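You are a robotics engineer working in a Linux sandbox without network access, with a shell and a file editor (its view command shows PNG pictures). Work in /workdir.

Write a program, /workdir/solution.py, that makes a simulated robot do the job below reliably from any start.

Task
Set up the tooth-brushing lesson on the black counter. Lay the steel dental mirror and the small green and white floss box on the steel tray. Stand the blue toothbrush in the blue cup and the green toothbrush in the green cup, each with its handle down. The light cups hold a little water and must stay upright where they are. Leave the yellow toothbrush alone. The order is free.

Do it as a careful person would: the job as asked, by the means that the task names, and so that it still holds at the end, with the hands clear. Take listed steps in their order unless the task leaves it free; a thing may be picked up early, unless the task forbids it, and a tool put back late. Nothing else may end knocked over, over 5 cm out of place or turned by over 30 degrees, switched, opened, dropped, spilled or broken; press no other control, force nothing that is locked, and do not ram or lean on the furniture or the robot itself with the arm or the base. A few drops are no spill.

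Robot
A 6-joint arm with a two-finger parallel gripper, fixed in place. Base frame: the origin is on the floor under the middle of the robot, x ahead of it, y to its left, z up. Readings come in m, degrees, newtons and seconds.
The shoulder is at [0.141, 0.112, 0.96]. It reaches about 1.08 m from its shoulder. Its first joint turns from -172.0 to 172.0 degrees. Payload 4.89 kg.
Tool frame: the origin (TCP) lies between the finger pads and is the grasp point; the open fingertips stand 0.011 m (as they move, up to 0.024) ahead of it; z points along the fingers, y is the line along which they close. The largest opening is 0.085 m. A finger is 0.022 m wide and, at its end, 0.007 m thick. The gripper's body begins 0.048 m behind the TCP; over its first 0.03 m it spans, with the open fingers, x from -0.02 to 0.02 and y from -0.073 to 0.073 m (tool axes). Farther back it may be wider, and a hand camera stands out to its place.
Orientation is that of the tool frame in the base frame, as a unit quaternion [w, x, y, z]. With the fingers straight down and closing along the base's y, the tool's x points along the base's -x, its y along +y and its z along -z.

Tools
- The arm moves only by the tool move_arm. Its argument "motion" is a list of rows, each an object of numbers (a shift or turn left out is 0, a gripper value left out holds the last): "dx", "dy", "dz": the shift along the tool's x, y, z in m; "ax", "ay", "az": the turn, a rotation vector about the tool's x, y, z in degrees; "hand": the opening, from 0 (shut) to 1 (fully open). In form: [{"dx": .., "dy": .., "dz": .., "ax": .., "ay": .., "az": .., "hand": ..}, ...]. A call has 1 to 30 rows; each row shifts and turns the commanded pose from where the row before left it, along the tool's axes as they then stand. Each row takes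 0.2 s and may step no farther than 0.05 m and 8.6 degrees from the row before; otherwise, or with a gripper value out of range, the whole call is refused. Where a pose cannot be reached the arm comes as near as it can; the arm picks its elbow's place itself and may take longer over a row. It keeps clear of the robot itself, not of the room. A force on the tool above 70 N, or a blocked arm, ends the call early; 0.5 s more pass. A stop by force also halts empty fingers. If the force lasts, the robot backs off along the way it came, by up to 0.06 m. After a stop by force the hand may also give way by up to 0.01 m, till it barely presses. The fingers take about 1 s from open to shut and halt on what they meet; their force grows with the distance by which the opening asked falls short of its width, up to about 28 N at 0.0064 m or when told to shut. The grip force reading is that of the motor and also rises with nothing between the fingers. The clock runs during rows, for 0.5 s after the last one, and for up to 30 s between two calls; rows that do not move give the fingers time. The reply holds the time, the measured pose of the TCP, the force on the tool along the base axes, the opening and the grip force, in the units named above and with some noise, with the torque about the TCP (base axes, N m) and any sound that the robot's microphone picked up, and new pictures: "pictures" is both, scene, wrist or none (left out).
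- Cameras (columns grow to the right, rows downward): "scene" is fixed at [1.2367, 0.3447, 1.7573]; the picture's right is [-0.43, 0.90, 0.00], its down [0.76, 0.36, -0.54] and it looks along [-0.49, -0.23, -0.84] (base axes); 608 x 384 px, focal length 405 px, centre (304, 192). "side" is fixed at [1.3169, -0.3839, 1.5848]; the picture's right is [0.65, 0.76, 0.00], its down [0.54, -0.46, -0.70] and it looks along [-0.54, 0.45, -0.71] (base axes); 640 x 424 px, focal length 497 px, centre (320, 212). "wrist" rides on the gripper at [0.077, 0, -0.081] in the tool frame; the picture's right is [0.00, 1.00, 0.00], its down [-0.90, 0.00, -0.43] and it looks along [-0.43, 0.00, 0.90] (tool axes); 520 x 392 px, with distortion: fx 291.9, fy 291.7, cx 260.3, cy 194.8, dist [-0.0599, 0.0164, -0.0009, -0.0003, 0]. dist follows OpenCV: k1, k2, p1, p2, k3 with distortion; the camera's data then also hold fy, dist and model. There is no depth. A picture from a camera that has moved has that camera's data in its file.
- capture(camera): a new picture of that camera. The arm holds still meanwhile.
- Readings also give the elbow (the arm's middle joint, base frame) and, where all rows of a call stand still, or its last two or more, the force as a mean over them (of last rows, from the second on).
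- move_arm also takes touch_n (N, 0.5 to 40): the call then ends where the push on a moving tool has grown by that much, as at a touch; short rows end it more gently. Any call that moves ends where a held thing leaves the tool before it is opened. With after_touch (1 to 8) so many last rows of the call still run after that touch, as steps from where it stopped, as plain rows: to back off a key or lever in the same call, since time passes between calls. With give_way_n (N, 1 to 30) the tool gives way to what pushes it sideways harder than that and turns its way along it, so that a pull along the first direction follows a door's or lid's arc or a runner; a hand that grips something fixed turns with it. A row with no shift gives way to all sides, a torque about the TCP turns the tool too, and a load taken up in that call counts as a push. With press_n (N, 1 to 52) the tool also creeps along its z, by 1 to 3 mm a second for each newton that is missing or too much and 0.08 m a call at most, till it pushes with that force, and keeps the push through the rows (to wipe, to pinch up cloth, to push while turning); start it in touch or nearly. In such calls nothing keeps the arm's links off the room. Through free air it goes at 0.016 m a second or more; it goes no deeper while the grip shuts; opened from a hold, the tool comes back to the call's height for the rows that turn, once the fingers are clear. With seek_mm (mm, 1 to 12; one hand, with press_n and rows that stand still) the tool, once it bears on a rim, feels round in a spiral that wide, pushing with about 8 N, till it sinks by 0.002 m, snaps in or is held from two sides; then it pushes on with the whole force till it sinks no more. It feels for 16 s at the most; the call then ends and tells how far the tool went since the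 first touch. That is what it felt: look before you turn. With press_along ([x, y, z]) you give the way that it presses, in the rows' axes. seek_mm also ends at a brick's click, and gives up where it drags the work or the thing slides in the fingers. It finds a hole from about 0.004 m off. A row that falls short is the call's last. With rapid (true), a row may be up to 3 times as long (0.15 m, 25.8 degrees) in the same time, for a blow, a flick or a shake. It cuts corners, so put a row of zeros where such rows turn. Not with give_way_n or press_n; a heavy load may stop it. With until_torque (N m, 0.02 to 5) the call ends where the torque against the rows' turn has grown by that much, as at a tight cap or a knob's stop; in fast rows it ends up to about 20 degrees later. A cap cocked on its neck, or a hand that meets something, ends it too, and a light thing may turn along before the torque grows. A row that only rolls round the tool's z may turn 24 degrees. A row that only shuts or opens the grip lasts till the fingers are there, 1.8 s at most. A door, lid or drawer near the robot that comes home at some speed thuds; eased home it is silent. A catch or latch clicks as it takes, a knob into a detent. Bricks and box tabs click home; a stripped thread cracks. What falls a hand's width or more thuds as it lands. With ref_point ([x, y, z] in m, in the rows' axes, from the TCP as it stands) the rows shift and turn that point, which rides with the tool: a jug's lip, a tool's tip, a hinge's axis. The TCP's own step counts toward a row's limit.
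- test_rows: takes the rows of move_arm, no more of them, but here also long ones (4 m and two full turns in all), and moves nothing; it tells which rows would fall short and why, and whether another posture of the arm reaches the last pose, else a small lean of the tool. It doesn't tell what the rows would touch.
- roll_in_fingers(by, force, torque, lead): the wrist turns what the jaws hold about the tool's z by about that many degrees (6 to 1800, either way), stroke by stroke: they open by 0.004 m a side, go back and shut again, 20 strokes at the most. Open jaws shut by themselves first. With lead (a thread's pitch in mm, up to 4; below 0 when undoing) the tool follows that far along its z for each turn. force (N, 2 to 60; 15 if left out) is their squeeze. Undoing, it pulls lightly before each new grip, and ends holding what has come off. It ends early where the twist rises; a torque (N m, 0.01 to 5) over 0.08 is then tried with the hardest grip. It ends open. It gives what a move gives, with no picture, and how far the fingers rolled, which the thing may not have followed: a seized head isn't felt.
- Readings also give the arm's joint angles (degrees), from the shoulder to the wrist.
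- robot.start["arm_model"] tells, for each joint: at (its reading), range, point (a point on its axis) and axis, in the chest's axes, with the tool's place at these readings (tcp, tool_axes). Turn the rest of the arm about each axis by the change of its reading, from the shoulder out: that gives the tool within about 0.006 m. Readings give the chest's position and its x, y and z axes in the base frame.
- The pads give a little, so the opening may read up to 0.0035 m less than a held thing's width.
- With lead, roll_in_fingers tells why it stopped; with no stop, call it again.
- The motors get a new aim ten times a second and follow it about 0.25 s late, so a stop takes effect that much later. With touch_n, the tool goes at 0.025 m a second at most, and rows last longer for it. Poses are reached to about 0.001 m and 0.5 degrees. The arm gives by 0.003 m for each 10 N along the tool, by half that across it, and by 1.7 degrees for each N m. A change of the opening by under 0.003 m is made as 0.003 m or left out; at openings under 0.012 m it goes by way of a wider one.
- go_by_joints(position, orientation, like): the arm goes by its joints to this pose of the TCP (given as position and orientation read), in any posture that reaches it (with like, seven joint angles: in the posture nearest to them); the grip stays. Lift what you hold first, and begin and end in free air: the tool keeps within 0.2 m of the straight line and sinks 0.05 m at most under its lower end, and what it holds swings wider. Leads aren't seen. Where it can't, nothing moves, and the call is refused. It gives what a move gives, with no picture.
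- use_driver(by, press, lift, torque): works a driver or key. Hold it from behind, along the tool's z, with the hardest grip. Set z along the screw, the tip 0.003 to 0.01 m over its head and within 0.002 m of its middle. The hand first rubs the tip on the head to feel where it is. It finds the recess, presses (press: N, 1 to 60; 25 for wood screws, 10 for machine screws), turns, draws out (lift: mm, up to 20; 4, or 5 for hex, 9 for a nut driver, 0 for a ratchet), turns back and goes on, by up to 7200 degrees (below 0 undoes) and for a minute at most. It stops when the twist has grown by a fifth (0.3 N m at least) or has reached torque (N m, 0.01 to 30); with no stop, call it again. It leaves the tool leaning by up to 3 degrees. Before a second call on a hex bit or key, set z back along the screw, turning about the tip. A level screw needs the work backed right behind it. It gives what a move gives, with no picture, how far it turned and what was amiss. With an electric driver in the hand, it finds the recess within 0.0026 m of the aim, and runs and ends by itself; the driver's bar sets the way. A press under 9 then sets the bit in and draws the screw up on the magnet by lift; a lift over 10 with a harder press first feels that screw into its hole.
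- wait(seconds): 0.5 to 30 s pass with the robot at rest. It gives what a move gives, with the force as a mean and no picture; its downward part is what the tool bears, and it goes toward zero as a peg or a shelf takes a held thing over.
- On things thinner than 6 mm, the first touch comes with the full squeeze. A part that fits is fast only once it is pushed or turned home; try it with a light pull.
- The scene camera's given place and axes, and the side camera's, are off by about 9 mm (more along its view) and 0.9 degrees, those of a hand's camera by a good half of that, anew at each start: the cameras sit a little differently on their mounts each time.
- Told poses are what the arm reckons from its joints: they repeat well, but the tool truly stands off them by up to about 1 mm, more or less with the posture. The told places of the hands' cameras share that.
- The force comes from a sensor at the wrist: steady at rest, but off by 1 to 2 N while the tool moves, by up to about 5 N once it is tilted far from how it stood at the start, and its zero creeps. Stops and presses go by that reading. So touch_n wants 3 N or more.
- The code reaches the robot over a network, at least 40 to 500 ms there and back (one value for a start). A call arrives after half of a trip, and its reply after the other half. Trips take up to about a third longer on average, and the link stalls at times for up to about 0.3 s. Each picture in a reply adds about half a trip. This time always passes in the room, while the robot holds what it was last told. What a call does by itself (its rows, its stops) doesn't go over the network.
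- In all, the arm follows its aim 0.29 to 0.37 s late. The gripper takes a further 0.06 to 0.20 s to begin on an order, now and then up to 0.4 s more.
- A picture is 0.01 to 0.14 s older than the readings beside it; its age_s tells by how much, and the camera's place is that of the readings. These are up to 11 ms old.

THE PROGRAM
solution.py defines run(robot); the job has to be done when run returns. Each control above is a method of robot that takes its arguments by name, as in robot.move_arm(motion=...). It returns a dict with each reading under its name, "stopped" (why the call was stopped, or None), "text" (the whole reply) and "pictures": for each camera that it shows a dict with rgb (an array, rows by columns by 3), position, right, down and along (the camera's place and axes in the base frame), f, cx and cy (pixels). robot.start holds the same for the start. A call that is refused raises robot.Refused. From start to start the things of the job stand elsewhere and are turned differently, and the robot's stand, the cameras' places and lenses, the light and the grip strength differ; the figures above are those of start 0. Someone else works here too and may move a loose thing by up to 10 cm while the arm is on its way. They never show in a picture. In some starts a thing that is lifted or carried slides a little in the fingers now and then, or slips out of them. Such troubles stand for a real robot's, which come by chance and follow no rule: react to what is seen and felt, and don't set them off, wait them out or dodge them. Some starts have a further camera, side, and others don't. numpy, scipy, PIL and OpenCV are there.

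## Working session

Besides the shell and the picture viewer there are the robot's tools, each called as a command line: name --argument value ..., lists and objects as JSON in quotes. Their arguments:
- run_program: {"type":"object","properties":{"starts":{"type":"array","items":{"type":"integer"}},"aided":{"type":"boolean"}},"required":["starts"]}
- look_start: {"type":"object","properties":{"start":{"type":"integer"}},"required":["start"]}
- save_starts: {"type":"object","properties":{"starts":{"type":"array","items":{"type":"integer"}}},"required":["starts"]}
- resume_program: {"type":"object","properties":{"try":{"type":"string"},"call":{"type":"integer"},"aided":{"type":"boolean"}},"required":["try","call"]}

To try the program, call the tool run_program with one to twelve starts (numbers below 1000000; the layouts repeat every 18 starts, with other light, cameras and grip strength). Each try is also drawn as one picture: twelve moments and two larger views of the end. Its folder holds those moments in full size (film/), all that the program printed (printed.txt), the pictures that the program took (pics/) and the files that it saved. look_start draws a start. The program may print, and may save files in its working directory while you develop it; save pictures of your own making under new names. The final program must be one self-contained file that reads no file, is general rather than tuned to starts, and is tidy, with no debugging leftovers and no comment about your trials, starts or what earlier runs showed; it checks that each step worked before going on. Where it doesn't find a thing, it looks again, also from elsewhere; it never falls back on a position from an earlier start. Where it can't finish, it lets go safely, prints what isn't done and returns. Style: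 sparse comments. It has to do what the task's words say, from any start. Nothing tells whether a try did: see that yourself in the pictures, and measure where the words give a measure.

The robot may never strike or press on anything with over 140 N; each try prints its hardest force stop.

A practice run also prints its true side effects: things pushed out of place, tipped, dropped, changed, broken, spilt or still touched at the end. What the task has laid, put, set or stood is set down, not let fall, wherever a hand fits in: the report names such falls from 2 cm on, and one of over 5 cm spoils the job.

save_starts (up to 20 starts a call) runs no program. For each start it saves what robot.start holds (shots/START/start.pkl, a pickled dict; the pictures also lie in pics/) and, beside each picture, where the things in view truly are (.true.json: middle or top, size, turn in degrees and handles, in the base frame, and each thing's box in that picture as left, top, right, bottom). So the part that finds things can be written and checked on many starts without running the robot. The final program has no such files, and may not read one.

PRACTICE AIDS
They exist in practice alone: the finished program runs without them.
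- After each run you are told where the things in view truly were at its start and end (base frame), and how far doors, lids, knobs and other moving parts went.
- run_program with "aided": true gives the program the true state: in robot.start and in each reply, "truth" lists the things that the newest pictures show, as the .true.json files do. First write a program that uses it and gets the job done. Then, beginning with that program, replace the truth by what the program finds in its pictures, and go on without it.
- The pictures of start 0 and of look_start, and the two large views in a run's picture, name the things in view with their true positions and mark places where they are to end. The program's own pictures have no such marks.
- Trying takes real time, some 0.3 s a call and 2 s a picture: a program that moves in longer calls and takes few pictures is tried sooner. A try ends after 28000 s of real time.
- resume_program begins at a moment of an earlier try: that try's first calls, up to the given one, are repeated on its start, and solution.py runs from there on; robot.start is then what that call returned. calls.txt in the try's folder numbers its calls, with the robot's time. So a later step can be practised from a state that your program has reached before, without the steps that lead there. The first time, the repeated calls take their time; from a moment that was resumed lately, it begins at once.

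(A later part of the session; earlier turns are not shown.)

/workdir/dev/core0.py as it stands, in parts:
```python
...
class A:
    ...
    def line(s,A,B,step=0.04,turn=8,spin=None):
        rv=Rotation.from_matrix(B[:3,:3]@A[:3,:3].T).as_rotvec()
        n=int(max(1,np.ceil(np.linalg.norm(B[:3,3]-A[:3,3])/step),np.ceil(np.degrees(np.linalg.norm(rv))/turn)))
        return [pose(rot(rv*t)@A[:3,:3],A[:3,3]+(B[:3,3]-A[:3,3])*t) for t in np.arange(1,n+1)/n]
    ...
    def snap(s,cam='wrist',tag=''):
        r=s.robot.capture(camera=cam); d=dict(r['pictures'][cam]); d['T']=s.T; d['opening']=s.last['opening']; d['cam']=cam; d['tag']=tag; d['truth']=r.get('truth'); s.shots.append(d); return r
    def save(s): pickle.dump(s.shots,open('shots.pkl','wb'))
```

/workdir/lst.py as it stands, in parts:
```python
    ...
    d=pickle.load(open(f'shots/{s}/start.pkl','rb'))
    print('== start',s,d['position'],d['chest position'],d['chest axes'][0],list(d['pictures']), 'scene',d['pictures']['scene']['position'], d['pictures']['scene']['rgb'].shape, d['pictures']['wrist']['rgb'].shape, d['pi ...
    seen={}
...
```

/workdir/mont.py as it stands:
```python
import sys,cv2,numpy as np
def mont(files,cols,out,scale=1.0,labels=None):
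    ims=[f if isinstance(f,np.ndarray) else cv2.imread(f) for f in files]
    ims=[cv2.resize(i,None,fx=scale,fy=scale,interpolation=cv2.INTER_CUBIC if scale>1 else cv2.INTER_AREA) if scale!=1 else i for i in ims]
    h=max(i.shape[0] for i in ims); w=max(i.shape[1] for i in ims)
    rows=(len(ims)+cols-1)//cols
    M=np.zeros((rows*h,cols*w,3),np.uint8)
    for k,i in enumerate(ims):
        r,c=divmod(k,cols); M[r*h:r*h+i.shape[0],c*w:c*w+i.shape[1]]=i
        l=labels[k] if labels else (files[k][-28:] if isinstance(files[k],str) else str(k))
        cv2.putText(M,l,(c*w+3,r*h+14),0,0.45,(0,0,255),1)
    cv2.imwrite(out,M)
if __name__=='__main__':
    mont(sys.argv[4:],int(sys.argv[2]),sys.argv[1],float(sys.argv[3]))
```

```bash
cd /workdir; ls -R runs/003_start1 | head -60; grep -v -E '^(time_s|orientation|moment|opening|finger_f|joint|elbow|chest|stopped|ft_force|position)' runs/003_start1/printed.txt | cut -c1-260; head -20 runs/003_start1/calls.txt
```

```text
runs/003_start1:
calls.txt
film
film.png
pics
printed.txt
shots.pkl
solution.py

runs/003_start1/film:
00_0s.png
01_8s.png
02_17s.png
03_22s.png
04_29s.png
05_39s.png
06_46s.png
07_59s.png
08_66s.png
09_73s.png
10_86s.png
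11_87s.png

runs/003_start1/pics:
000_scene.json
000_scene.png
000_side.json
000_side.png
000_wrist.json
000_wrist.png
002_wrist.json
002_wrist.png
007_side.json
007_side.png
008_scene.json
008_scene.png
012_wrist.json
012_wrist.png
018_wrist.json
018_wrist.png
024_wrist.json
024_wrist.png
031_wrist.json
031_wrist.png
037_wrist.json
037_wrist.png
043_wrist.json
043_wrist.png
049_wrist.json
049_wrist.png
057_side.json
057_side.png
061_side.json
061_side.png
063_side.json
063_side.png
066_side.json
066_side.png
[ 16.95528463 -17.87993384 108.24024711  90.46992382  90.03341776
  16.95525266] [16.9, -17.9, 0.0, 108.3, 90.5, 90.0, 17.0]
['Refused', 'start']
t 3.4 pos [0.7197, -0.0797, 1.0998] err mm [-0.3  0.3 -0.2] deg [-0.11  0.   -0.  ] F [0.0, 0.0, -0.2] open 0.0853 0.1 None
[-18.56292013  21.98289044  69.77681653  91.72322719  89.89137015
 -18.56295471] [-18.6, 22.0, 0.0, 69.8, 91.7, 89.9, -18.5]
{'stopped': None, 'text': 'taken', 'taken': '', 'truth': [{'name': 'dental mirror', 'centre': [0.736, 0.063, 0.784], 'size': [0.16, 0.022, 0.009], 'yaw': 178.0, 'tilt': 0, 'foot_top_z': [0.78, 0.789]}, {'name': 'steel instrument tray', 'centre': [0.852, 0.18, 
t 7.7 pos [0.7007, -0.0702, 0.9495] err mm [ 0.7 -0.2 -0.5] deg [-0.24  0.08  0.16] F [-0.2, -0.1, 0.3] open 0.0853 0.1 None
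t 9.0 pos [0.6996, -0.0703, 0.9504] err mm [-0.4 -0.3  0.4] deg [ 0.24 -0.08 -0.  ] F [0.0, 0.2, 0.0] open 0.0853 0.1 None
t 10.4 pos [0.7006, -0.07, 0.9494] err mm [ 0.6  0.  -0.6] deg [ 0.24 -0.08 -0.  ] F [0.1, -0.1, 0.1] open 0.0853 0.0 None
[-18.17911393  23.87387808  89.68513203 113.35330686  90.15284638
  71.82116045] [-18.2, 23.9, 0.0, 89.7, 113.3, 90.2, 71.8]
t 15.5 pos [0.68, -0.0699, 0.8157] err mm [0.  0.1 0.7] deg [-0.   -0.11 -0.34] F [-0.2, -0.1, 0.5] open 0.0853 0.1 None
hand 1 0.0853 0.0 [-0.3, 0.1, 0.2] [0.6799, -0.0699, 0.8157] 16.8
t 20.6 pos [0.6798, -0.0698, 0.7907] err mm [-0.2  0.2 10.7] deg [ 0.    0.   -0.23] F [0.0, -0.2, 0.4] open 0.0853 0.6 stopped in row 10: the force on the tool changed by as much as was asked; the commanded pose now lies on the row's line, as far along as the
  wait [0.6798, -0.0698, 0.7907] [0.0, -0.2, 0.2]
t 23.5 pos [0.68, -0.0698, 0.815] err mm [0.  0.2 0. ] deg [-0.   -0.11  0.34] F [0.1, -0.1, -0.1] open 0.0853 0.0 None
hand 0.7 0.0592 0.0 [0.2, -0.2, 0.1] [0.68, -0.0698, 0.815] 25.3
t 28.7 pos [0.6797, -0.0698, 0.799] err mm [-0.3  0.2 19. ] deg [0.   0.   0.34] F [0.0, -0.2, 0.7] open 0.0592 0.0 stopped in row 8: the force on the tool changed by as much as was asked; the commanded pose now lies on the row's line, as far along as the tool
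  wait [0.6796, -0.0698, 0.799] [0.0, -0.2, 0.3]
t 31.6 pos [0.6808, -0.0697, 0.8149] err mm [ 0.8  0.3 -0.1] deg [-0.   -0.11 -0.23] F [-0.4, 0.2, -0.3] open 0.0592 0.0 None
hand 0.5 0.0424 0.0 [-0.3, 0.0, -0.3] [0.6808, -0.0697, 0.8149] 33.3
t 36.5 pos [0.6802, -0.0696, 0.802] err mm [ 0.2  0.4 22. ] deg [ 0.    0.   -0.23] F [0.6, -0.3, 0.5] open 0.0424 0.0 stopped in row 7: the force on the tool changed by as much as was asked; the commanded pose now lies on the row's line, as far along as the t
  wait [0.6802, -0.0696, 0.802] [0.3, 0.0, 0.3]
t 39.3 pos [0.6804, -0.07, 0.8152] err mm [0.4 0.  0.2] deg [-0.   -0.11  0.11] F [-0.3, 0.4, -0.2] open 0.0424 0.1 None
hand 0.35 0.0304 0.1 [-0.1, -0.3, -0.2] [0.6795, -0.0701, 0.8153] 41.1
t 44.1 pos [0.6801, -0.0703, 0.8036] err mm [ 0.1 -0.3 23.6] deg [-0.   -0.11 -0.11] F [0.5, -0.1, 0.7] open 0.0304 0.5 stopped in row 6: the force on the tool changed by as much as was asked; the commanded pose now lies on the row's line, as far along as the 
  wait [0.68, -0.0703, 0.8036] [0.1, -0.1, -0.1]
t 47.0 pos [0.6799, -0.0703, 0.8149] err mm [-0.1 -0.3 -0.1] deg [ 0.11 -0.23 -0.11] F [0.0, 0.2, -0.3] open 0.0304 0.0 None
hand 0.2 0.0172 0.0 [0.2, 0.2, -0.3] [0.6798, -0.0703, 0.8149] 48.5
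t 51.4 pos [0.6799, -0.0703, 0.8043] err mm [-0.1 -0.3 24.3] deg [-0.   -0.11 -0.11] F [0.5, 0.2, 0.8] open 0.0172 0.3 stopped in row 6: the force on the tool changed by as much as was asked; the commanded pose now lies on the row's line, as far along as the t
  wait [0.6799, -0.0703, 0.8043] [0.1, 0.4, 0.0]
t 54.3 pos [0.6798, -0.0694, 0.8149] err mm [-0.2  0.6 -0.1] deg [ 0.11 -0.23 -0.11] F [0.1, -0.3, -0.2] open 0.0172 0.1 None
hand 0.1 0.0088 0.0 [0.1, -0.3, -0.2] [0.6798, -0.0696, 0.8148] 55.9
t 58.9 pos [0.6797, -0.0698, 0.8043] err mm [-0.3  0.2 24.3] deg [-0.   -0.11 -0.11] F [-0.4, 0.0, 1.1] open 0.0088 0.1 stopped in row 6: the force on the tool changed by as much as was asked; the commanded pose now lies on the row's line, as far along as the 
  wait [0.6797, -0.0698, 0.8043] [-0.4, -0.2, 0.2]
t 61.7 pos [0.6803, -0.0698, 0.8151] err mm [0.3 0.2 0.1] deg [0.23 0.34 0.34] F [0.0, -0.2, -0.6] open 0.0088 0.0 None
hand 0.0 0.0 28.1 [0.0, -0.3, -0.5] [0.6801, -0.0699, 0.815] 63.3
t 66.3 pos [0.6799, -0.0699, 0.8039] err mm [-0.1  0.1 23.9] deg [0.23 0.34 0.34] F [0.5, -0.1, 0.4] open 0.0 27.3 stopped in row 6: the force on the tool changed by as much as was asked; the commanded pose now lies on the row's line, as far along as the tool 
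  wait [0.6798, -0.0699, 0.8039] [0.1, 0.1, 0.1]
t 70.5 pos [0.6791, -0.072, 1.0998] err mm [-0.9 -2.  -0.2] deg [-0.11 -0.23  0.11] F [-0.2, 0.3, -0.3] open 0.034 0.0 None
[ 0.946  -0.5923  1.4727] [-0.3646  0.7013 -0.6126]
[-31.86392572  49.19458236  16.73611157  65.93069393  90.
 -59.33346957]
t 73.1 pos [0.7933, -0.2973, 1.1552] err mm [ 0.4  0.5 -0.2] deg [-0.08 -0.14 -0.07] F [0.0, -0.1, -0.2] open 0.034 0.2 None
t 74.5 pos [0.7933, -0.2971, 1.1547] err mm [ 0.4  0.7 -0.7] deg [-0.22 -0.05 -0.07] F [-0.1, 0.1, -0.1] open 0.034 0.1 None
[ -31.86392572   49.19458236   16.73611157   65.93069393   90.
 -149.33346957]
t 78.8 pos [0.7935, -0.2986, 1.1561] err mm [ 0.6 -0.8  0.7] deg [-0.26  0.02 -0.01] F [-0.1, -0.2, -0.2] open 0.034 0.0 None
t 80.2 pos [0.7922, -0.2979, 1.1549] err mm [-0.7 -0.1 -0.5] deg [ 0.16  0.04 -0.01] F [0.1, 0.0, 0.0] open 0.034 0.1 None
hand 1 0.0853 0.0 [0.3, -0.1, -0.1] [0.7922, -0.298, 1.1548] 83.1
hand 0.12 0.0105 0.0 [0.3, 0.2, -0.4] [0.7922, -0.298, 1.1548] 86.2
1 3.4 s move_arm
2 3.8 s capture
3 7.7 s move_arm
4 9.0 s move_arm
5 10.4 s move_arm
6 10.9 s capture
7 11.7 s capture
8 15.5 s move_arm
9 16.8 s move_arm
10 17.3 s capture
11 20.6 s move_arm
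12 22.2 s wait
13 23.5 s move_arm
14 25.3 s move_arm
15 25.8 s capture
16 28.7 s move_arm
17 30.2 s wait
18 31.6 s move_arm
19 33.3 s move_arm
20 33.8 s capture
```

```bash
cd /workdir; P=runs/003_start1/pics; python3 mont.py v/a.png 2 1.4 $P/057_side.png $P/061_side.png $P/063_side.png $P/007_side.png; python3 mont.py v/b.png 4 0.9 $P/0{02,12,18,24,31,37,43,49}_wrist.png
```

```text
(no output)
```

View /workdir/v/a.png

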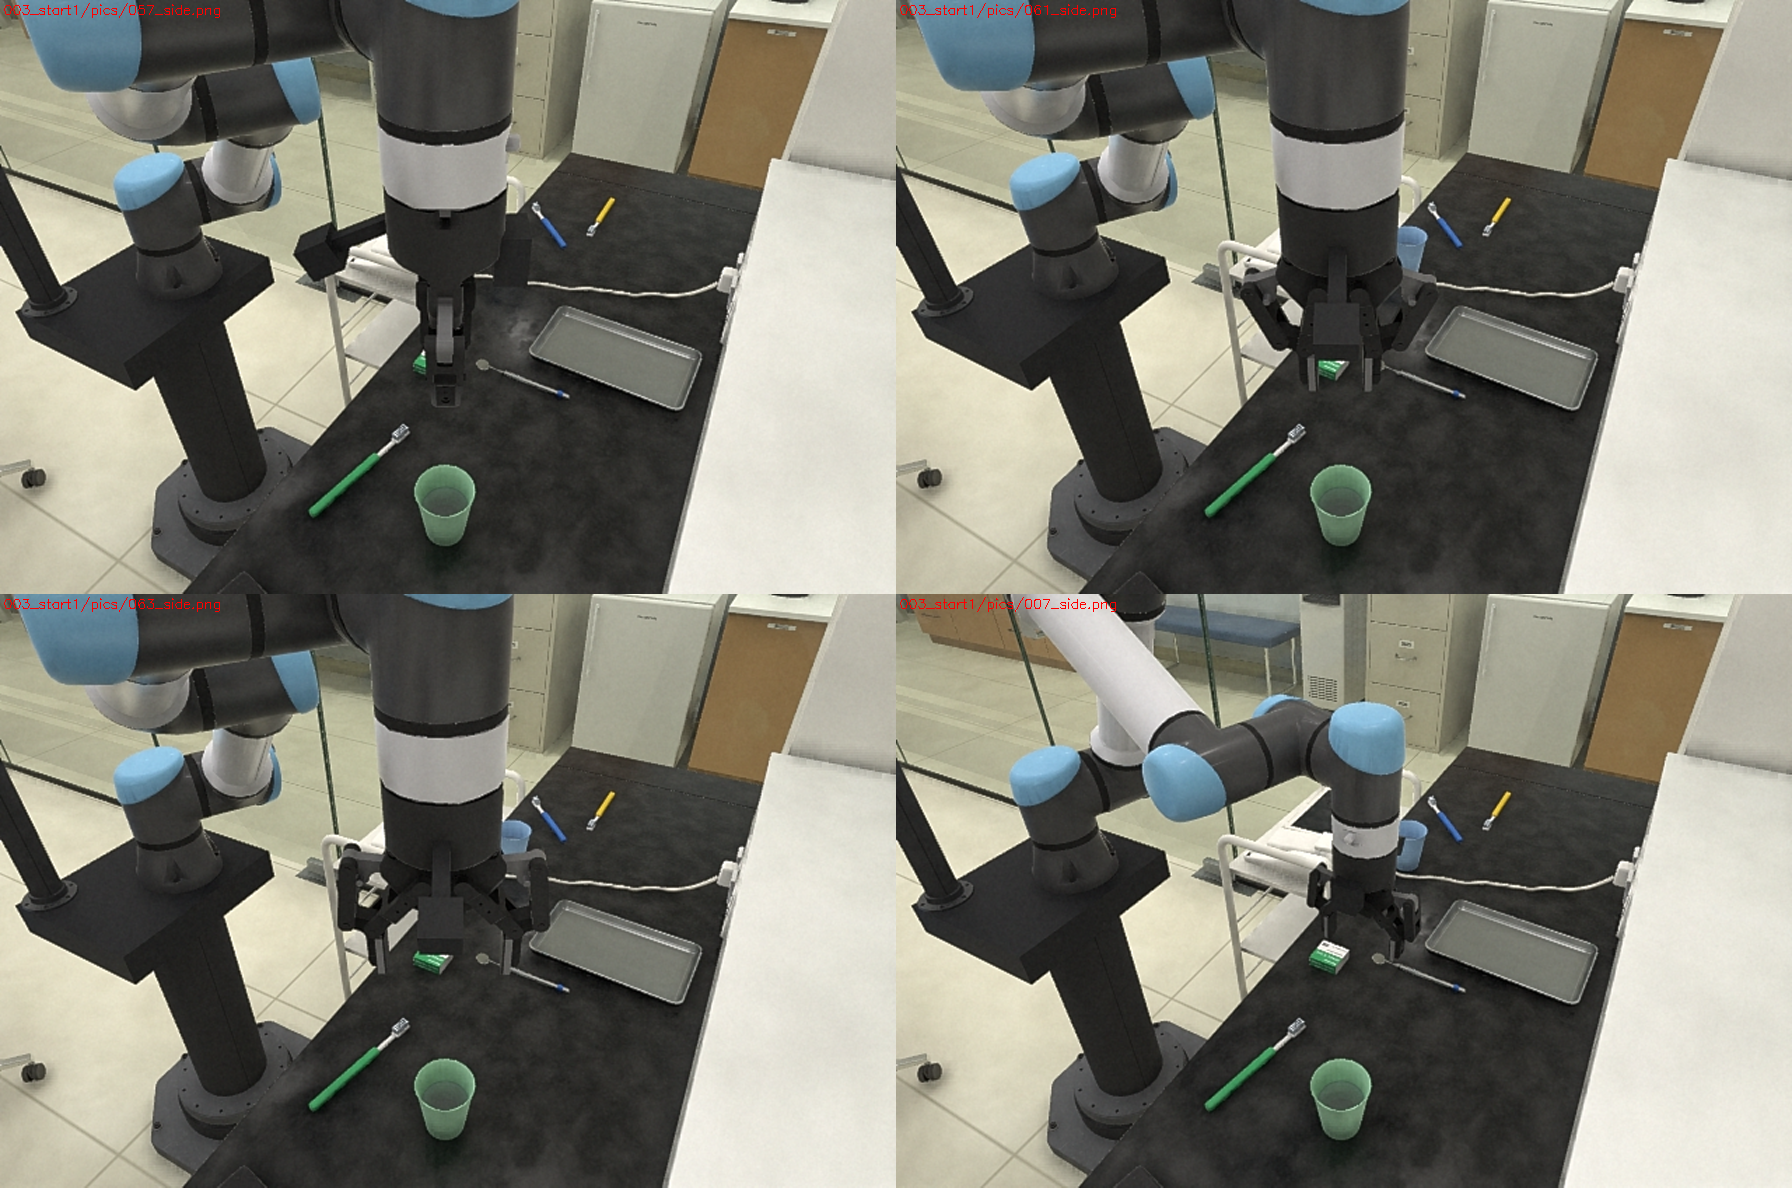

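View /workdir/v/b.png

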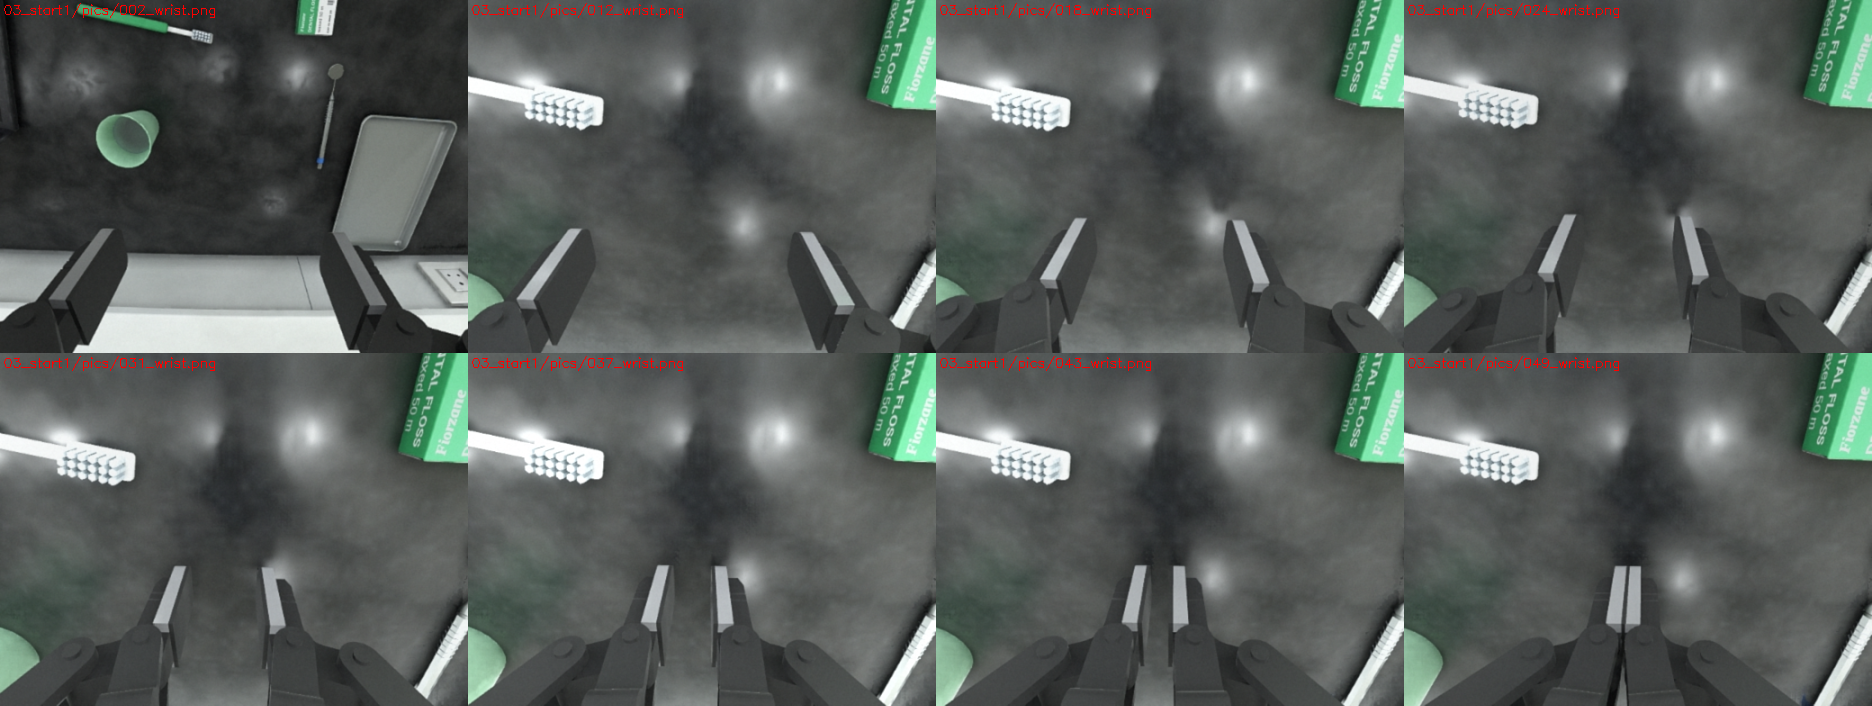

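```bash
cd /workdir; cat > dev/geo.py <<'E'
import pickle,numpy as np,cv2,sys
sys.path.insert(0,'.')
from mont import mont
S=[s for s in pickle.load(open('runs/003_start1/shots.pkl','rb')) if s['tag']=='g']
out=[]
for s,ax in zip([S[0],S[2],S[3]],[0,1,1]):
    u,z=np.meshgrid(np.arange(-0.12,0.12,0.0004),np.arange(-0.22,0.05,0.0004))
    P=np.zeros(u.shape+(3,));P[...,ax]=u;P[...,2]=z
    W=P@s['T'][:3,:3].T+s['T'][:3,3]-s['position']
    d=W@s['along']; mx=W@s['right']/d*s['f']+s['cx']; my=W@s['down']/d*s['f']+s['cy']
    im=cv2.remap(s['rgb'][...,::-1].copy(),mx.astype('f'),my.astype('f'),cv2.INTER_CUBIC)
    im=(255*(im/255.)**0.5).astype('u1')
    for v in np.arange(-0.12,0.12,0.02):
        x=int((v+0.12)/0.0004); cv2.line(im,(x,0),(x,im.shape[0]),(0,200,255) if abs(v)>1e-4 else (0,0,255),1); cv2.putText(im,'%d'%round(v*1000),(x+2,im.shape[0]-5),0,0.4,(255,0,0))
    for v in np.arange(-0.22,0.05,0.02):
        y=int((v+0.22)/0.0004); cv2.line(im,(0,y),(im.shape[1],y),(0,200,255) if abs(v)>1e-4 else (0,0,255),1); cv2.putText(im,'%d'%round(v*1000),(2,y-2),0,0.4,(255,0,0))
    out.append(im)
mont(out,3,'v/a.png')
E
python3 dev/geo.py
```

```text
(no output)
```

View /workdir/v/a.png

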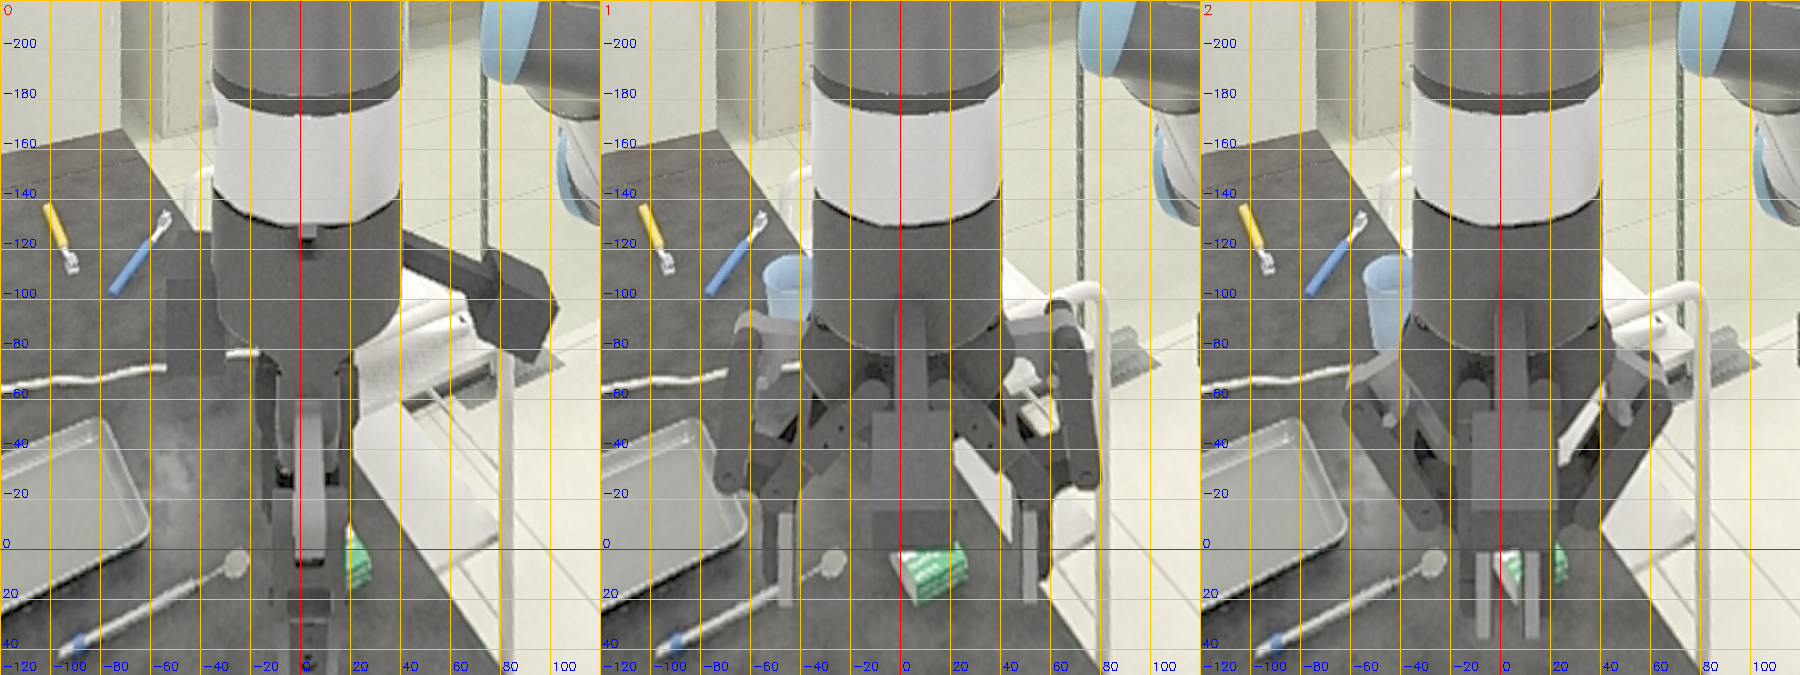

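```bash
cd /workdir; cat > dev/top.py <<'E'
import pickle,numpy as np,cv2,sys
sys.path.insert(0,'.')
from mont import mont
def proj(s,P):
    W=P-s['position']; d=np.maximum(W@s['along'],1e-3); x=W@s['right']/d; y=W@s['down']/d
    if 'dist' in s:
        k1,k2,p1,p2,k3=s['dist']; r=np.minimum(x*x+y*y,4); k=1+k1*r+k2*r*r
        x,y=x*k+2*p1*x*y+p2*(r+2*x*x),y*k+p1*(r+2*y*y)+2*p2*x*y
    return x*s['f']+s['cx'],y*s.get('fy',s['f'])+s['cy']
def top(s,z=0.785,res=0.002,xr=(0.45,1.25),yr=(-0.85,0.85),grid=True):
    y,x=np.meshgrid(np.arange(yr[0],yr[1],res),np.arange(xr[0],xr[1],res))
    u,v=proj(s,np.dstack([x,y,x*0+z]))
    im=cv2.remap(s['rgb'][...,::-1].copy(),u.astype('f'),v.astype('f'),cv2.INTER_LINEAR)
    im=(255*(im/255.)**0.7).astype('u1')
    if grid:
      for a in np.arange(np.ceil(xr[0]*10)/10,xr[1],0.1):
        r=int((a-xr[0])/res); cv2.line(im,(0,r),(12,r),(0,0,255)); cv2.putText(im,'%.1f'%a,(14,r+4),0,0.4,(0,0,255))
      for a in np.arange(np.ceil(yr[0]*10)/10,yr[1],0.1):
        c=int((a-yr[0])/res); cv2.line(im,(c,im.shape[0]-10),(c,im.shape[0]),(0,0,255)); cv2.putText(im,'%.1f'%a,(c-10,im.shape[0]-14),0,0.4,(0,0,255))
    return im
if __name__=='__main__':
    L=[a.split(':') for a in sys.argv[1:]]
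    mont([top(pickle.load(open(f'shots/{n}/start.pkl','rb'))['pictures'][c]) for n,c in L],2,'v/a.png',labels=sys.argv[1:])
E
python3 dev/top.py 4:side 4:scene 6:scene 6:wrist 3:scene 12:scene
```

```text
(no output)
```

View /workdir/v/a.png

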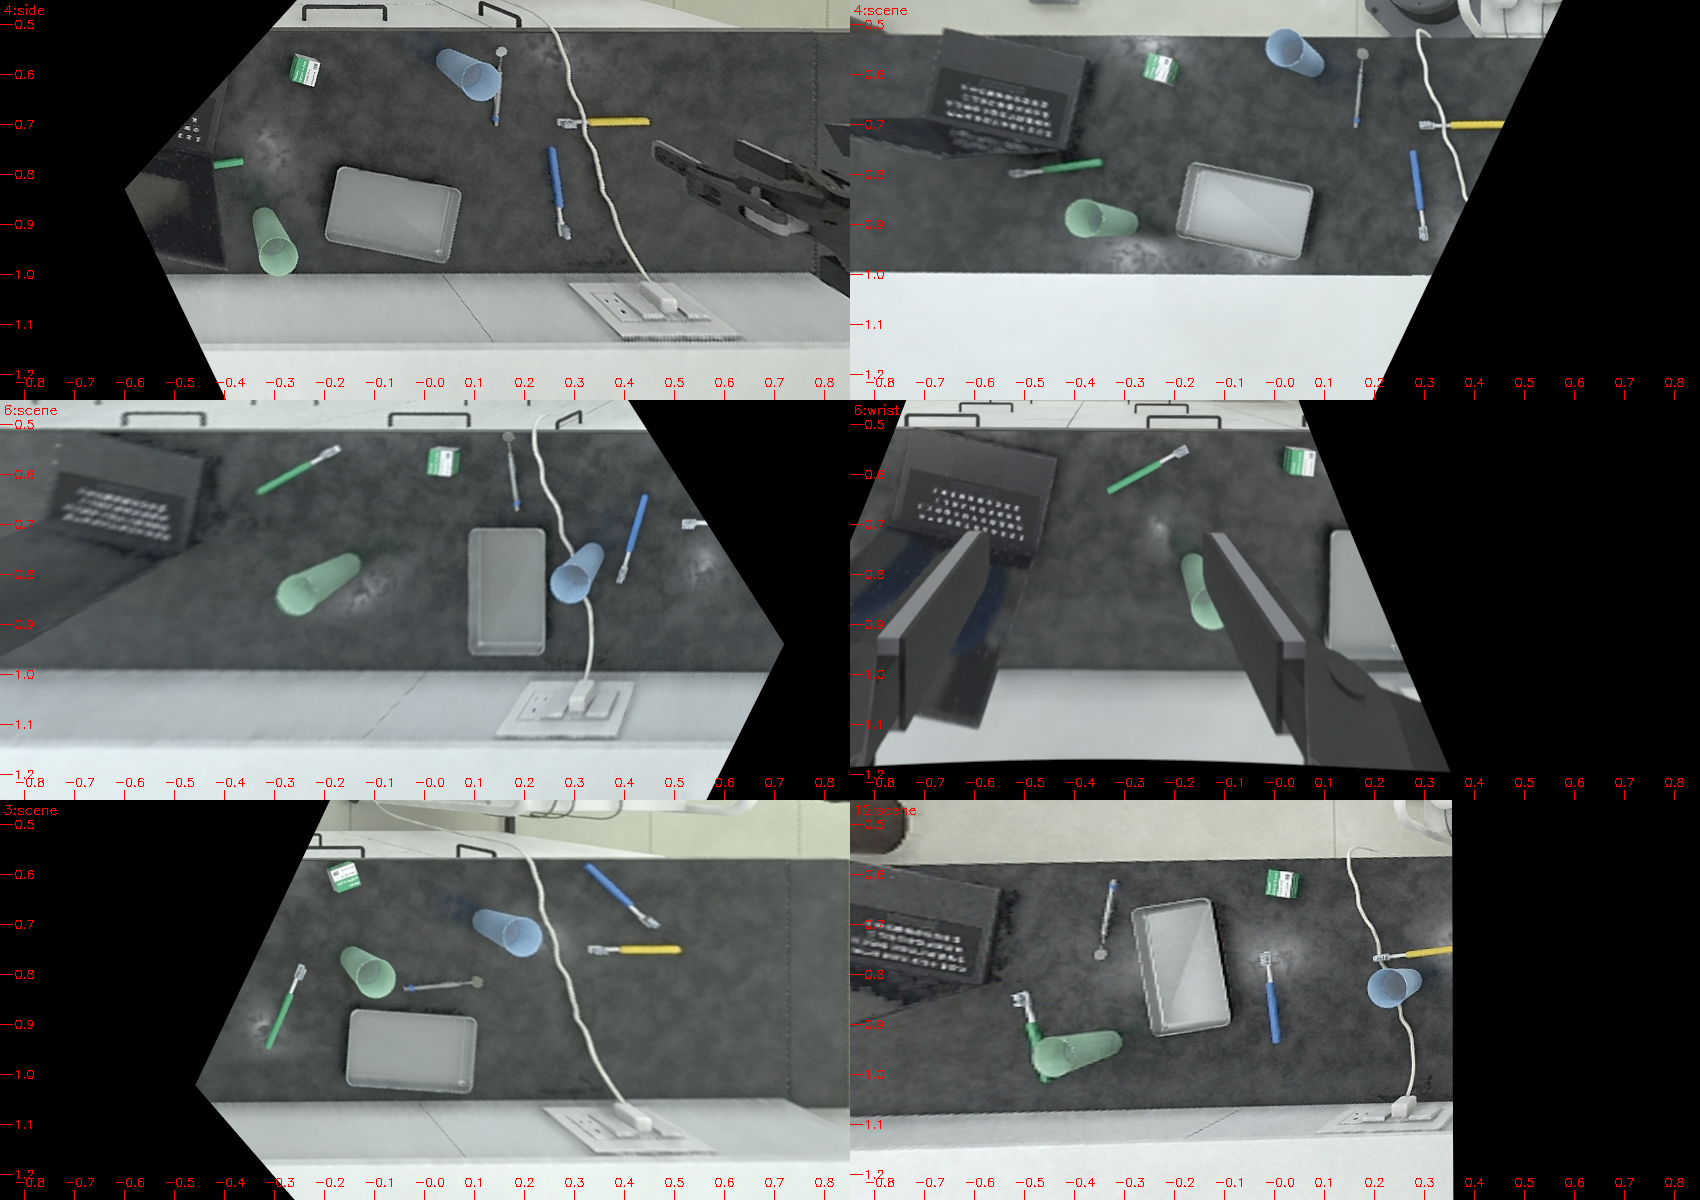

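```bash
cd /workdir; cat > dev/p1_core.py <<'E'
"""Sets up the tooth-brushing lesson: mirror and floss box on the tray, each brush in its cup."""
from itertools import product

import cv2
import numpy as np
from scipy.optimize import least_squares
from scipy.spatial import cKDTree
from scipy.spatial.transform import Rotation

DEG = np.pi / 180
UP = np.array([0.0, 0.0, 1.0])
TOP = 0.78
FULL_OPENING = 0.085


class Trouble(Exception):
    """A step did not work."""


# ---------------------------------------------------------------- geometry

def vec(*parts):
    return np.stack(np.broadcast_arrays(*[np.asarray(p, float) for p in parts]), -1)


def dot(a, b):
    return (a * b).sum(-1)


def norm(a):
    return np.linalg.norm(a, axis=-1)


def unit(a):
    return a / np.maximum(norm(a), 1e-9)[..., None]


def heading(angle):
    return vec(np.cos(angle), np.sin(angle), 0)


def grid(*axes):
    return np.array(list(product(*axes)), float)


def frame(axes=np.eye(3), origin=(0, 0, 0)):
    origin = np.asarray(origin, float)
    out = np.zeros(np.broadcast_shapes(axes.shape[:-2], origin.shape[:-1]) + (4, 4))
    out[..., :3, :3], out[..., :3, 3], out[..., 3, 3] = axes, origin, 1
    return out


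def shift(x=0, y=0, z=0):
    return frame(origin=vec(x, y, z))


def turn(x=0, y=0, z=0):
    v = vec(x, y, z)
    return frame(Rotation.from_rotvec(v.reshape(-1, 3)).as_matrix().reshape(v.shape + (3,)))


def turn_of(pose):
    return Rotation.from_matrix(pose[..., :3, :3]).as_rotvec()


def inv(pose):
    axes = np.swapaxes(pose[..., :3, :3], -1, -2)
    return frame(axes, -(axes @ pose[..., :3, 3:])[..., 0])


def apply(pose, points):
    return points @ np.swapaxes(pose[..., :3, :3], -1, -2) + pose[..., None, :3, 3]


def lying(x, y, yaw, z=TOP):
    return shift(x, y, z) @ turn(z=yaw)


def yaw_of(pose):
    return np.arctan2(pose[..., 1, 0], pose[..., 0, 0])


def between(a, b, t):
    t = np.asarray(t)[:, None]
    axes = turn(*(t * turn_of(b @ inv(a))).T)[:, :3, :3] @ a[:3, :3]
    return frame(axes, a[:3, 3] + t * (b[:3, 3] - a[:3, 3]))


FINGERS_DOWN = turn(x=np.pi)


# ---------------------------------------------------------------- the arm

def tip_reach(opening):
    """How far the fingertips stand ahead of the TCP: they swing on an arc."""
    return np.sqrt(0.055 ** 2 - (opening / 2 - 0.0065) ** 2) - 0.0307


class Kinematics:
    UPPER, FORE, SIDE, WRIST, TOOL = 0.425, 0.392, 0.134, 0.1, 0.2422
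    LOW = np.array([-160, -85, 9, 15, 24, -171]) * DEG
    HIGH = np.array([160, 105, 150, 250, 156, 171]) * DEG

    def __init__(self, start):
        self.base = np.add(start["chest position"], start["arm_model"]["point"][0])

    def joints(self, pose):
        """Elbow-up joint angles; a pose beyond reach gets a straight elbow."""
        x, z = pose[..., :3, 0], pose[..., :3, 2]
        wrist = pose[..., :3, 3] - self.TOOL * z - self.base
        q1 = np.arctan2(wrist[..., 1], wrist[..., 0]) - np.arcsin(np.minimum(1, self.SIDE / norm(wrist[..., :2])))
        out, left = heading(q1), heading(q1 + np.pi / 2)
        link = unit(np.cross(left, z))
        end = wrist + self.WRIST * link
        a, h = dot(end, out), end[..., 2]
        q3 = np.arccos(np.clip((a * a + h * h - self.UPPER ** 2 - self.FORE ** 2) / (2 * self.UPPER * self.FORE), -1, 1))
        q2 = np.arctan2(a, h) - np.arctan2(self.FORE * np.sin(q3), self.UPPER + self.FORE * np.cos(q3))
        q4 = q2 + q3 + np.arctan2(-link[..., 2], -dot(link, out))
        q5 = np.arccos(np.clip(dot(z, left), -1, 1))
        return vec(q1, q2, q3, q4, q5, np.arctan2(dot(np.cross(link, x), z), dot(link, x)))

    def chain(self, q):
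        """The tool's pose, and the elbow, the forearm's end and the two wrist housings."""
        q1, q2, q3, q4, q5, q6 = np.moveaxis(q[..., None], -2, 0)
        out, left = heading(q1[..., 0]), heading(q1[..., 0] + np.pi / 2)
        elbow = self.base + self.UPPER * (np.sin(q2) * out + np.cos(q2) * UP)
        end = elbow + self.FORE * (np.sin(q2 + q3) * out + np.cos(q2 + q3) * UP)
        link = -np.cos(q2 + q3 - q4) * out + np.sin(q2 + q3 - q4) * UP
        wrist = end + self.SIDE * left - self.WRIST * link
        z = np.cos(q5) * left + np.sin(q5) * np.cross(link, left)
        x = np.cos(q6) * link + np.sin(q6) * np.cross(z, link)
        tool = frame(np.stack([x, np.cross(z, x), z], -1), wrist + self.TOOL * z)
        return tool, np.stack([elbow, end, end + self.SIDE * left, wrist], -2)

    def room(self, q):
        """Angle left to the nearest joint limit; below zero where the pose is out of reach."""
        return np.minimum(q - self.LOW, self.HIGH - q).min(-1)


class Arm:
    def __init__(self, robot):
        self.robot = robot
        self.kin = Kinematics(robot.start)
        self._read(robot.start)
        self.aim = self.pose

    def _read(self, reply):
        w, x, y, z = reply["orientation"]
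        self.pose = frame(Rotation.from_quat([x, y, z, w]).as_matrix(), reply["position"])
        self.opening = reply["opening"]
        self.stopped = reply["stopped"]

    def follow(self, poses, pace=1.0, **options):
        """Moves through densely spaced poses; returns False if the robot ended the move early."""
        poses = np.concatenate([[self.aim], poses])
        steps = inv(poses[:-1]) @ poses[1:]
        cost = np.maximum(norm(steps[:, :3, 3]) / 0.045, norm(turn_of(steps)) / (8 * DEG)) / pace
        along = np.concatenate([[0], np.cumsum(cost + 1e-9)])
        count = int(np.ceil(along[-1])) + 2
        speeds = np.minimum(np.minimum(np.arange(count) + 1, count - np.arange(count)), 2.5)
        marks = np.interp(np.cumsum(speeds) / speeds.sum() * along[-1], along, np.arange(len(poses)))
        index = np.minimum(marks.astype(int), len(poses) - 2)
        goals = np.array([between(poses[i], poses[i + 1], [m - i])[0] for i, m in zip(index, marks)])
        for part in np.array_split(goals, -(-count // 30)):
            steps = inv(np.concatenate([[self.aim], part[:-1]])) @ part
            rows = np.hstack([steps[:, :3, 3], turn_of(steps) / DEG]).tolist()
            self._read(self.robot.move_arm(
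                motion=[dict(zip(("dx", "dy", "dz", "ax", "ay", "az"), row)) for row in rows], **options))
            miss = inv(part[-1]) @ self.pose
            if self.stopped or norm(miss[:3, 3]) > 0.005 or norm(turn_of(miss)) > 2 * DEG:
                self.aim = self.pose
                return False
            self.aim = between(part[-1], self.pose, [0.3])[0]
        return True

    def straight(self, goal, pace=0.5, **options):
        return self.follow(between(self.aim, goal, np.linspace(0, 1, 9)[1:]), pace, **options)

    def set_opening(self, opening):
        self._read(self.robot.move_arm(motion=[{"hand": float(np.clip(opening / FULL_OPENING, 0, 1))}]))
E
cat > dev/p2_view.py <<'E'


# ---------------------------------------------------------------- pictures

class View:
    """A picture with its camera. Views of one camera share `mount`, the error of its told pose."""

    def __init__(self, picture, mount, tool=None, opening=None):
        axes = np.column_stack([picture[k] for k in ("right", "down", "along")])
        self.told = frame(Rotation.from_matrix(axes).as_matrix(), picture["position"])
        self.mount, self.tool = mount, tool
        self.focal = np.array([picture["f"], picture.get("fy", picture["f"])])
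        self.centre = np.array([picture["cx"], picture["cy"]])
        self.lens = picture.get("dist", np.zeros(5))
        self.rgb = cv2.GaussianBlur(np.asarray(picture["rgb"], np.float32), (0, 0), 0.6)
        self.open = np.ones(self.rgb.shape[:2], np.float32)
        if tool is not None:
            self._hide_fingers(opening)

    @property
    def camera(self):
        return self.told @ shift(*self.mount[:3]) @ turn(*self.mount[3:])

    def pixels(self, points):
        camera = self.camera
        p = (points - camera[:3, 3]) @ camera[:3, :3]
        x, y = np.moveaxis(p[..., :2] / np.maximum(p[..., 2:], 1e-4), -1, 0)
        k1, k2, p1, p2, _ = self.lens
        r2 = np.minimum(x * x + y * y, 3)
        k = 1 + k1 * r2 + k2 * r2 * r2
        bent = vec(x * k + 2 * p1 * x * y + p2 * (r2 + 2 * x * x), y * k + 2 * p2 * x * y + p1 * (r2 + 2 * y * y))
        return np.clip(bent * self.focal + self.centre, -1e4, 1e4)

    def sample(self, image, points):
        """The image at these points in space, and whether each of them is in view."""
        uv = self.pixels(points).astype(np.float32)
        flat = uv.reshape(-1, 2)
        padded = np.resize(flat, (-(-len(flat) // 1024), 1024, 2))
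        return [cv2.remap(m, padded, None, cv2.INTER_LINEAR).reshape((-1,) + m.shape[2:])[:len(flat)]
                .reshape(uv.shape[:-1] + m.shape[2:]) for m in (image, self.open)]

    def _hide_fingers(self, opening):
        tip, gap = tip_reach(opening), opening / 2
        pad = grid((-0.013, 0.013), (gap - 0.002, gap + 0.013), (tip + 0.002, tip - 0.04))
        links = np.vstack([grid((-0.016, 0.016), (gap - 0.002, gap + 0.032), (tip - 0.036, tip - 0.05)),
                           grid((-0.021, 0.021), (0.005, 0.074), (-0.065,))])
        for part, side in product((pad, links), (1, -1)):
            outline = cv2.convexHull(self.pixels(apply(self.tool, part * (1, side, 1))).astype(np.int32))
            cv2.fillConvexPoly(self.open, outline, 0)


class Counter:
    """The black strip of the counter. Its frame has x from the front edge to the ledge, y along the edge."""

    def __init__(self, views):
        cells = vec(*np.meshgrid(np.arange(-0.2, 1.3, 0.01), np.arange(-1.2, 1.2, 0.01)), TOP).reshape(-1, 3)
        cells = cells[norm(cells[:, :2]) < 1.25]
        dark, seen = self._darkness(views, cells)
        best = -np.inf
        for angle in np.arange(-80, 80.1, 1.0) * DEG:
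            profile = self._profile(cells, dark, seen, angle, 0.01)
            for i in range(35, 85):
                score = profile[i:i + 5].mean() - profile[i - 5:i].mean() + profile[i:i + 35].mean()
                if score > best:
                    best, self.angle, self.front = score, angle, i * 0.01
        self.depth = 0.5
        if best < 0.9:
            raise Trouble("the black counter is not in view")

    @property
    def pose(self):
        return lying(*(self.front * heading(self.angle)[:2]), self.angle)

    def point(self, across, along, height=0.0):
        return vec(across, along, height) @ self.pose[:3, :3].T + self.pose[:3, 3]

    def local(self, points):
        return (points - self.pose[:3, 3]) @ self.pose[:3, :3]

    def refine(self, views):
        cells = self.point(*np.meshgrid(np.arange(-0.1, 0.7, 0.002), np.arange(-0.6, 0.6, 0.01))).reshape(-1, 3)
        dark, seen = self._darkness(views, cells)
        best, near = -np.inf, int(self.front / 0.002)
        for angle in self.angle + np.arange(-3, 3.1, 0.2) * DEG:
            profile = self._profile(cells, dark, seen, angle, 0.002)
            step = np.convolve(profile, [1] * 8 + [-1] * 8, "same")
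            front = near - 25 + np.argmax(step[near - 25:near + 25])
            back = front + 200 + np.argmin(step[front + 200:front + 290])
            if step[front] - step[back] > best:
                best, found = step[front] - step[back], (angle, front * 0.002, (back - front) * 0.002)
        self.angle, self.front, self.depth = found

    @staticmethod
    def _darkness(views, cells):
        dark, seen = 0, 0
        for view in views:
            grey = view.rgb.mean(2)
            value, inside = view.sample(grey, cells)
            dark = dark + inside * np.clip(2.5 - 4 * value / np.percentile(grey, 97), 0, 1)
            seen = seen + inside
        return dark, seen

    @staticmethod
    def _profile(cells, dark, seen, angle, size):
        bins = np.clip((cells @ heading(angle) / size).astype(int), 0, int(1.6 / size))
        count = int(1.6 / size) + 1
        return (np.bincount(bins, dark, count) + 2.5) / (np.bincount(bins, seen, count) + 5)
E
cat dev/p1_core.py dev/p2_view.py > dev/lib.py; cat > dev/t_counter.py <<'E'
import sys,pickle,glob,time; sys.path.insert(0,'dev')
from lib import *
for n in list(range(37))+[54]:
    d=pickle.load(open(f'shots/{n}/start.pkl','rb'))
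    class R: start=d
    a=Arm(R)
    q=a.kin.joints(a.pose); T,_=a.kin.chain(q)
    assert abs(T-a.pose).max()<1e-6
    V=[View(d['pictures']['scene'],np.zeros(6)),View(d['pictures']['wrist'],np.zeros(6),a.pose,a.opening)]
    t=time.time(); c=Counter(V); s='%d %.1f %.3f'%(n,c.angle/DEG,c.front); c.refine(V); print(s,'| %.1f %.3f %.3f'%(c.angle/DEG,c.front,c.depth),round(time.time()-t,2), np.round(q/DEG-np.delete(d['joint angles'],2),1))
E
python3 dev/t_counter.py
```

```text
0 0.0 0.640 | 0.0 0.638 0.458 0.17 [ 0.   0.1 -0.  -0.1  0.1  0.1]
1 1.0 0.520 | 0.8 0.524 0.490 0.14 [ 0.1  0.  -0.1 -0.   0.  -0. ]
2 -46.0 0.570 | -45.8 0.566 0.508 0.13 [ 0.   0.1 -0.1 -0.   0.   0. ]
3 0.0 0.570 | 0.4 0.566 0.498 0.13 [-0.  -0.   0.   0.  -0.1 -0. ]
4 0.0 0.520 | -0.4 0.518 0.480 0.14 [-0.1 -0.   0.  -0.  -0.   0. ]
5 1.0 0.540 | 1.0 0.540 0.504 0.14 [-0.1 -0.  -0.1 -0.1  0.  -0.1]
6 0.0 0.510 | -0.2 0.510 0.490 0.14 [-0. -0. -0.  0.  0. -0.]
7 0.0 0.570 | -0.6 0.568 0.510 0.14 [ 0.1 -0.   0.   0.   0.   0.1]
8 0.0 0.650 | 0.2 0.644 0.450 0.13 [0.  0.  0.1 0.  0.  0. ]
9 0.0 0.620 | 0.0 0.614 0.504 0.14 [-0. -0. -0. -0.  0. -0.]
10 0.0 0.510 | 0.4 0.506 0.494 0.14 [ 0.  -0.1  0.1  0.1 -0.1  0. ]
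11 0.0 0.570 | -0.4 0.564 0.484 0.13 [ 0.  -0.  -0.   0.1  0.   0. ]
12 1.0 0.570 | 0.8 0.566 0.502 0.14 [-0.  -0.  -0.  -0.   0.   0.1]
13 0.0 0.570 | 0.4 0.562 0.490 0.13 [-0.  0. -0. -0.  0.  0.]
14 -1.0 0.530 | -0.4 0.532 0.478 0.13 [-0.1  0.  -0.1 -0.1  0.1  0. ]
15 0.0 0.570 | -0.4 0.562 0.486 0.17 [ 0.   0.  -0.1 -0.1  0.   0. ]
16 1.0 0.520 | 0.4 0.518 0.500 0.14 [ 0.  -0.  -0.   0.  -0.   0.1]
17 1.0 0.580 | 0.8 0.582 0.486 0.15 [-0.   0.  -0.1 -0.1  0.  -0. ]
18 -1.0 0.610 | -1.2 0.612 0.422 0.15 [-0.  -0.  -0.1 -0.1  0.  -0. ]
19 -1.0 0.500 | -0.6 0.506 0.494 0.14 [ 0.1  0.  -0.1 -0.   0.   0.1]
20 -45.0 0.560 | -44.4 0.566 0.494 0.14 [-0.  0. -0. -0.  0. -0.]
21 1.0 0.560 | 1.0 0.558 0.492 0.13 [ 0.  -0.  -0.   0.   0.1  0. ]
22 -1.0 0.520 | 1.0 0.508 0.516 0.14 [-0.  -0.   0.1 -0.   0.   0.1]
23 -1.0 0.550 | -0.8 0.548 0.464 0.13 [-0.  -0.   0.1  0.1  0.  -0. ]
24 0.0 0.540 | -0.6 0.534 0.492 0.16 [-0.  -0.1  0.  -0.  -0.1 -0. ]
25 0.0 0.560 | 0.4 0.558 0.474 0.15 [-0.   0.  -0.  -0.1 -0.  -0. ]
26 0.0 0.630 | 0.2 0.624 0.488 0.13 [ 0.   0.  -0.1 -0.1  0.  -0.1]
27 -1.0 0.620 | -0.4 0.620 0.486 0.13 [ 0.  0. -0. -0. -0. -0.]
28 -1.0 0.510 | -0.4 0.510 0.458 0.14 [-0.  -0.  -0.1  0.   0.  -0. ]
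29 0.0 0.580 | 0.0 0.582 0.482 0.14 [ 0.   0.  -0.  -0.1 -0.1  0. ]
30 0.0 0.560 | 0.2 0.552 0.448 0.14 [ 0. -0. -0. -0.  0.  0.]
31 1.0 0.560 | 0.4 0.560 0.500 0.14 [ 0.1 -0.  -0.1 -0.1  0.  -0. ]
32 -1.0 0.520 | -0.2 0.520 0.432 0.15 [-0.  0. -0. -0.  0. -0.]
33 0.0 0.590 | 0.2 0.586 0.482 0.14 [ 0.   0.  -0.  -0.1  0.   0. ]
34 0.0 0.520 | -0.6 0.516 0.490 0.15 [ 0.  -0.1 -0.  -0.1  0.   0. ]
35 -1.0 0.560 | -0.6 0.556 0.480 0.14 [ 0.  -0.  -0.  -0.1  0.   0. ]
36 -1.0 0.610 | -0.6 0.614 0.492 0.13 [-0.   0.   0.   0.  -0.1 -0. ]
54 1.0 0.600 | 1.0 0.596 0.442 0.14 [-0.1 -0.1  0.  -0.   0.   0. ]
```

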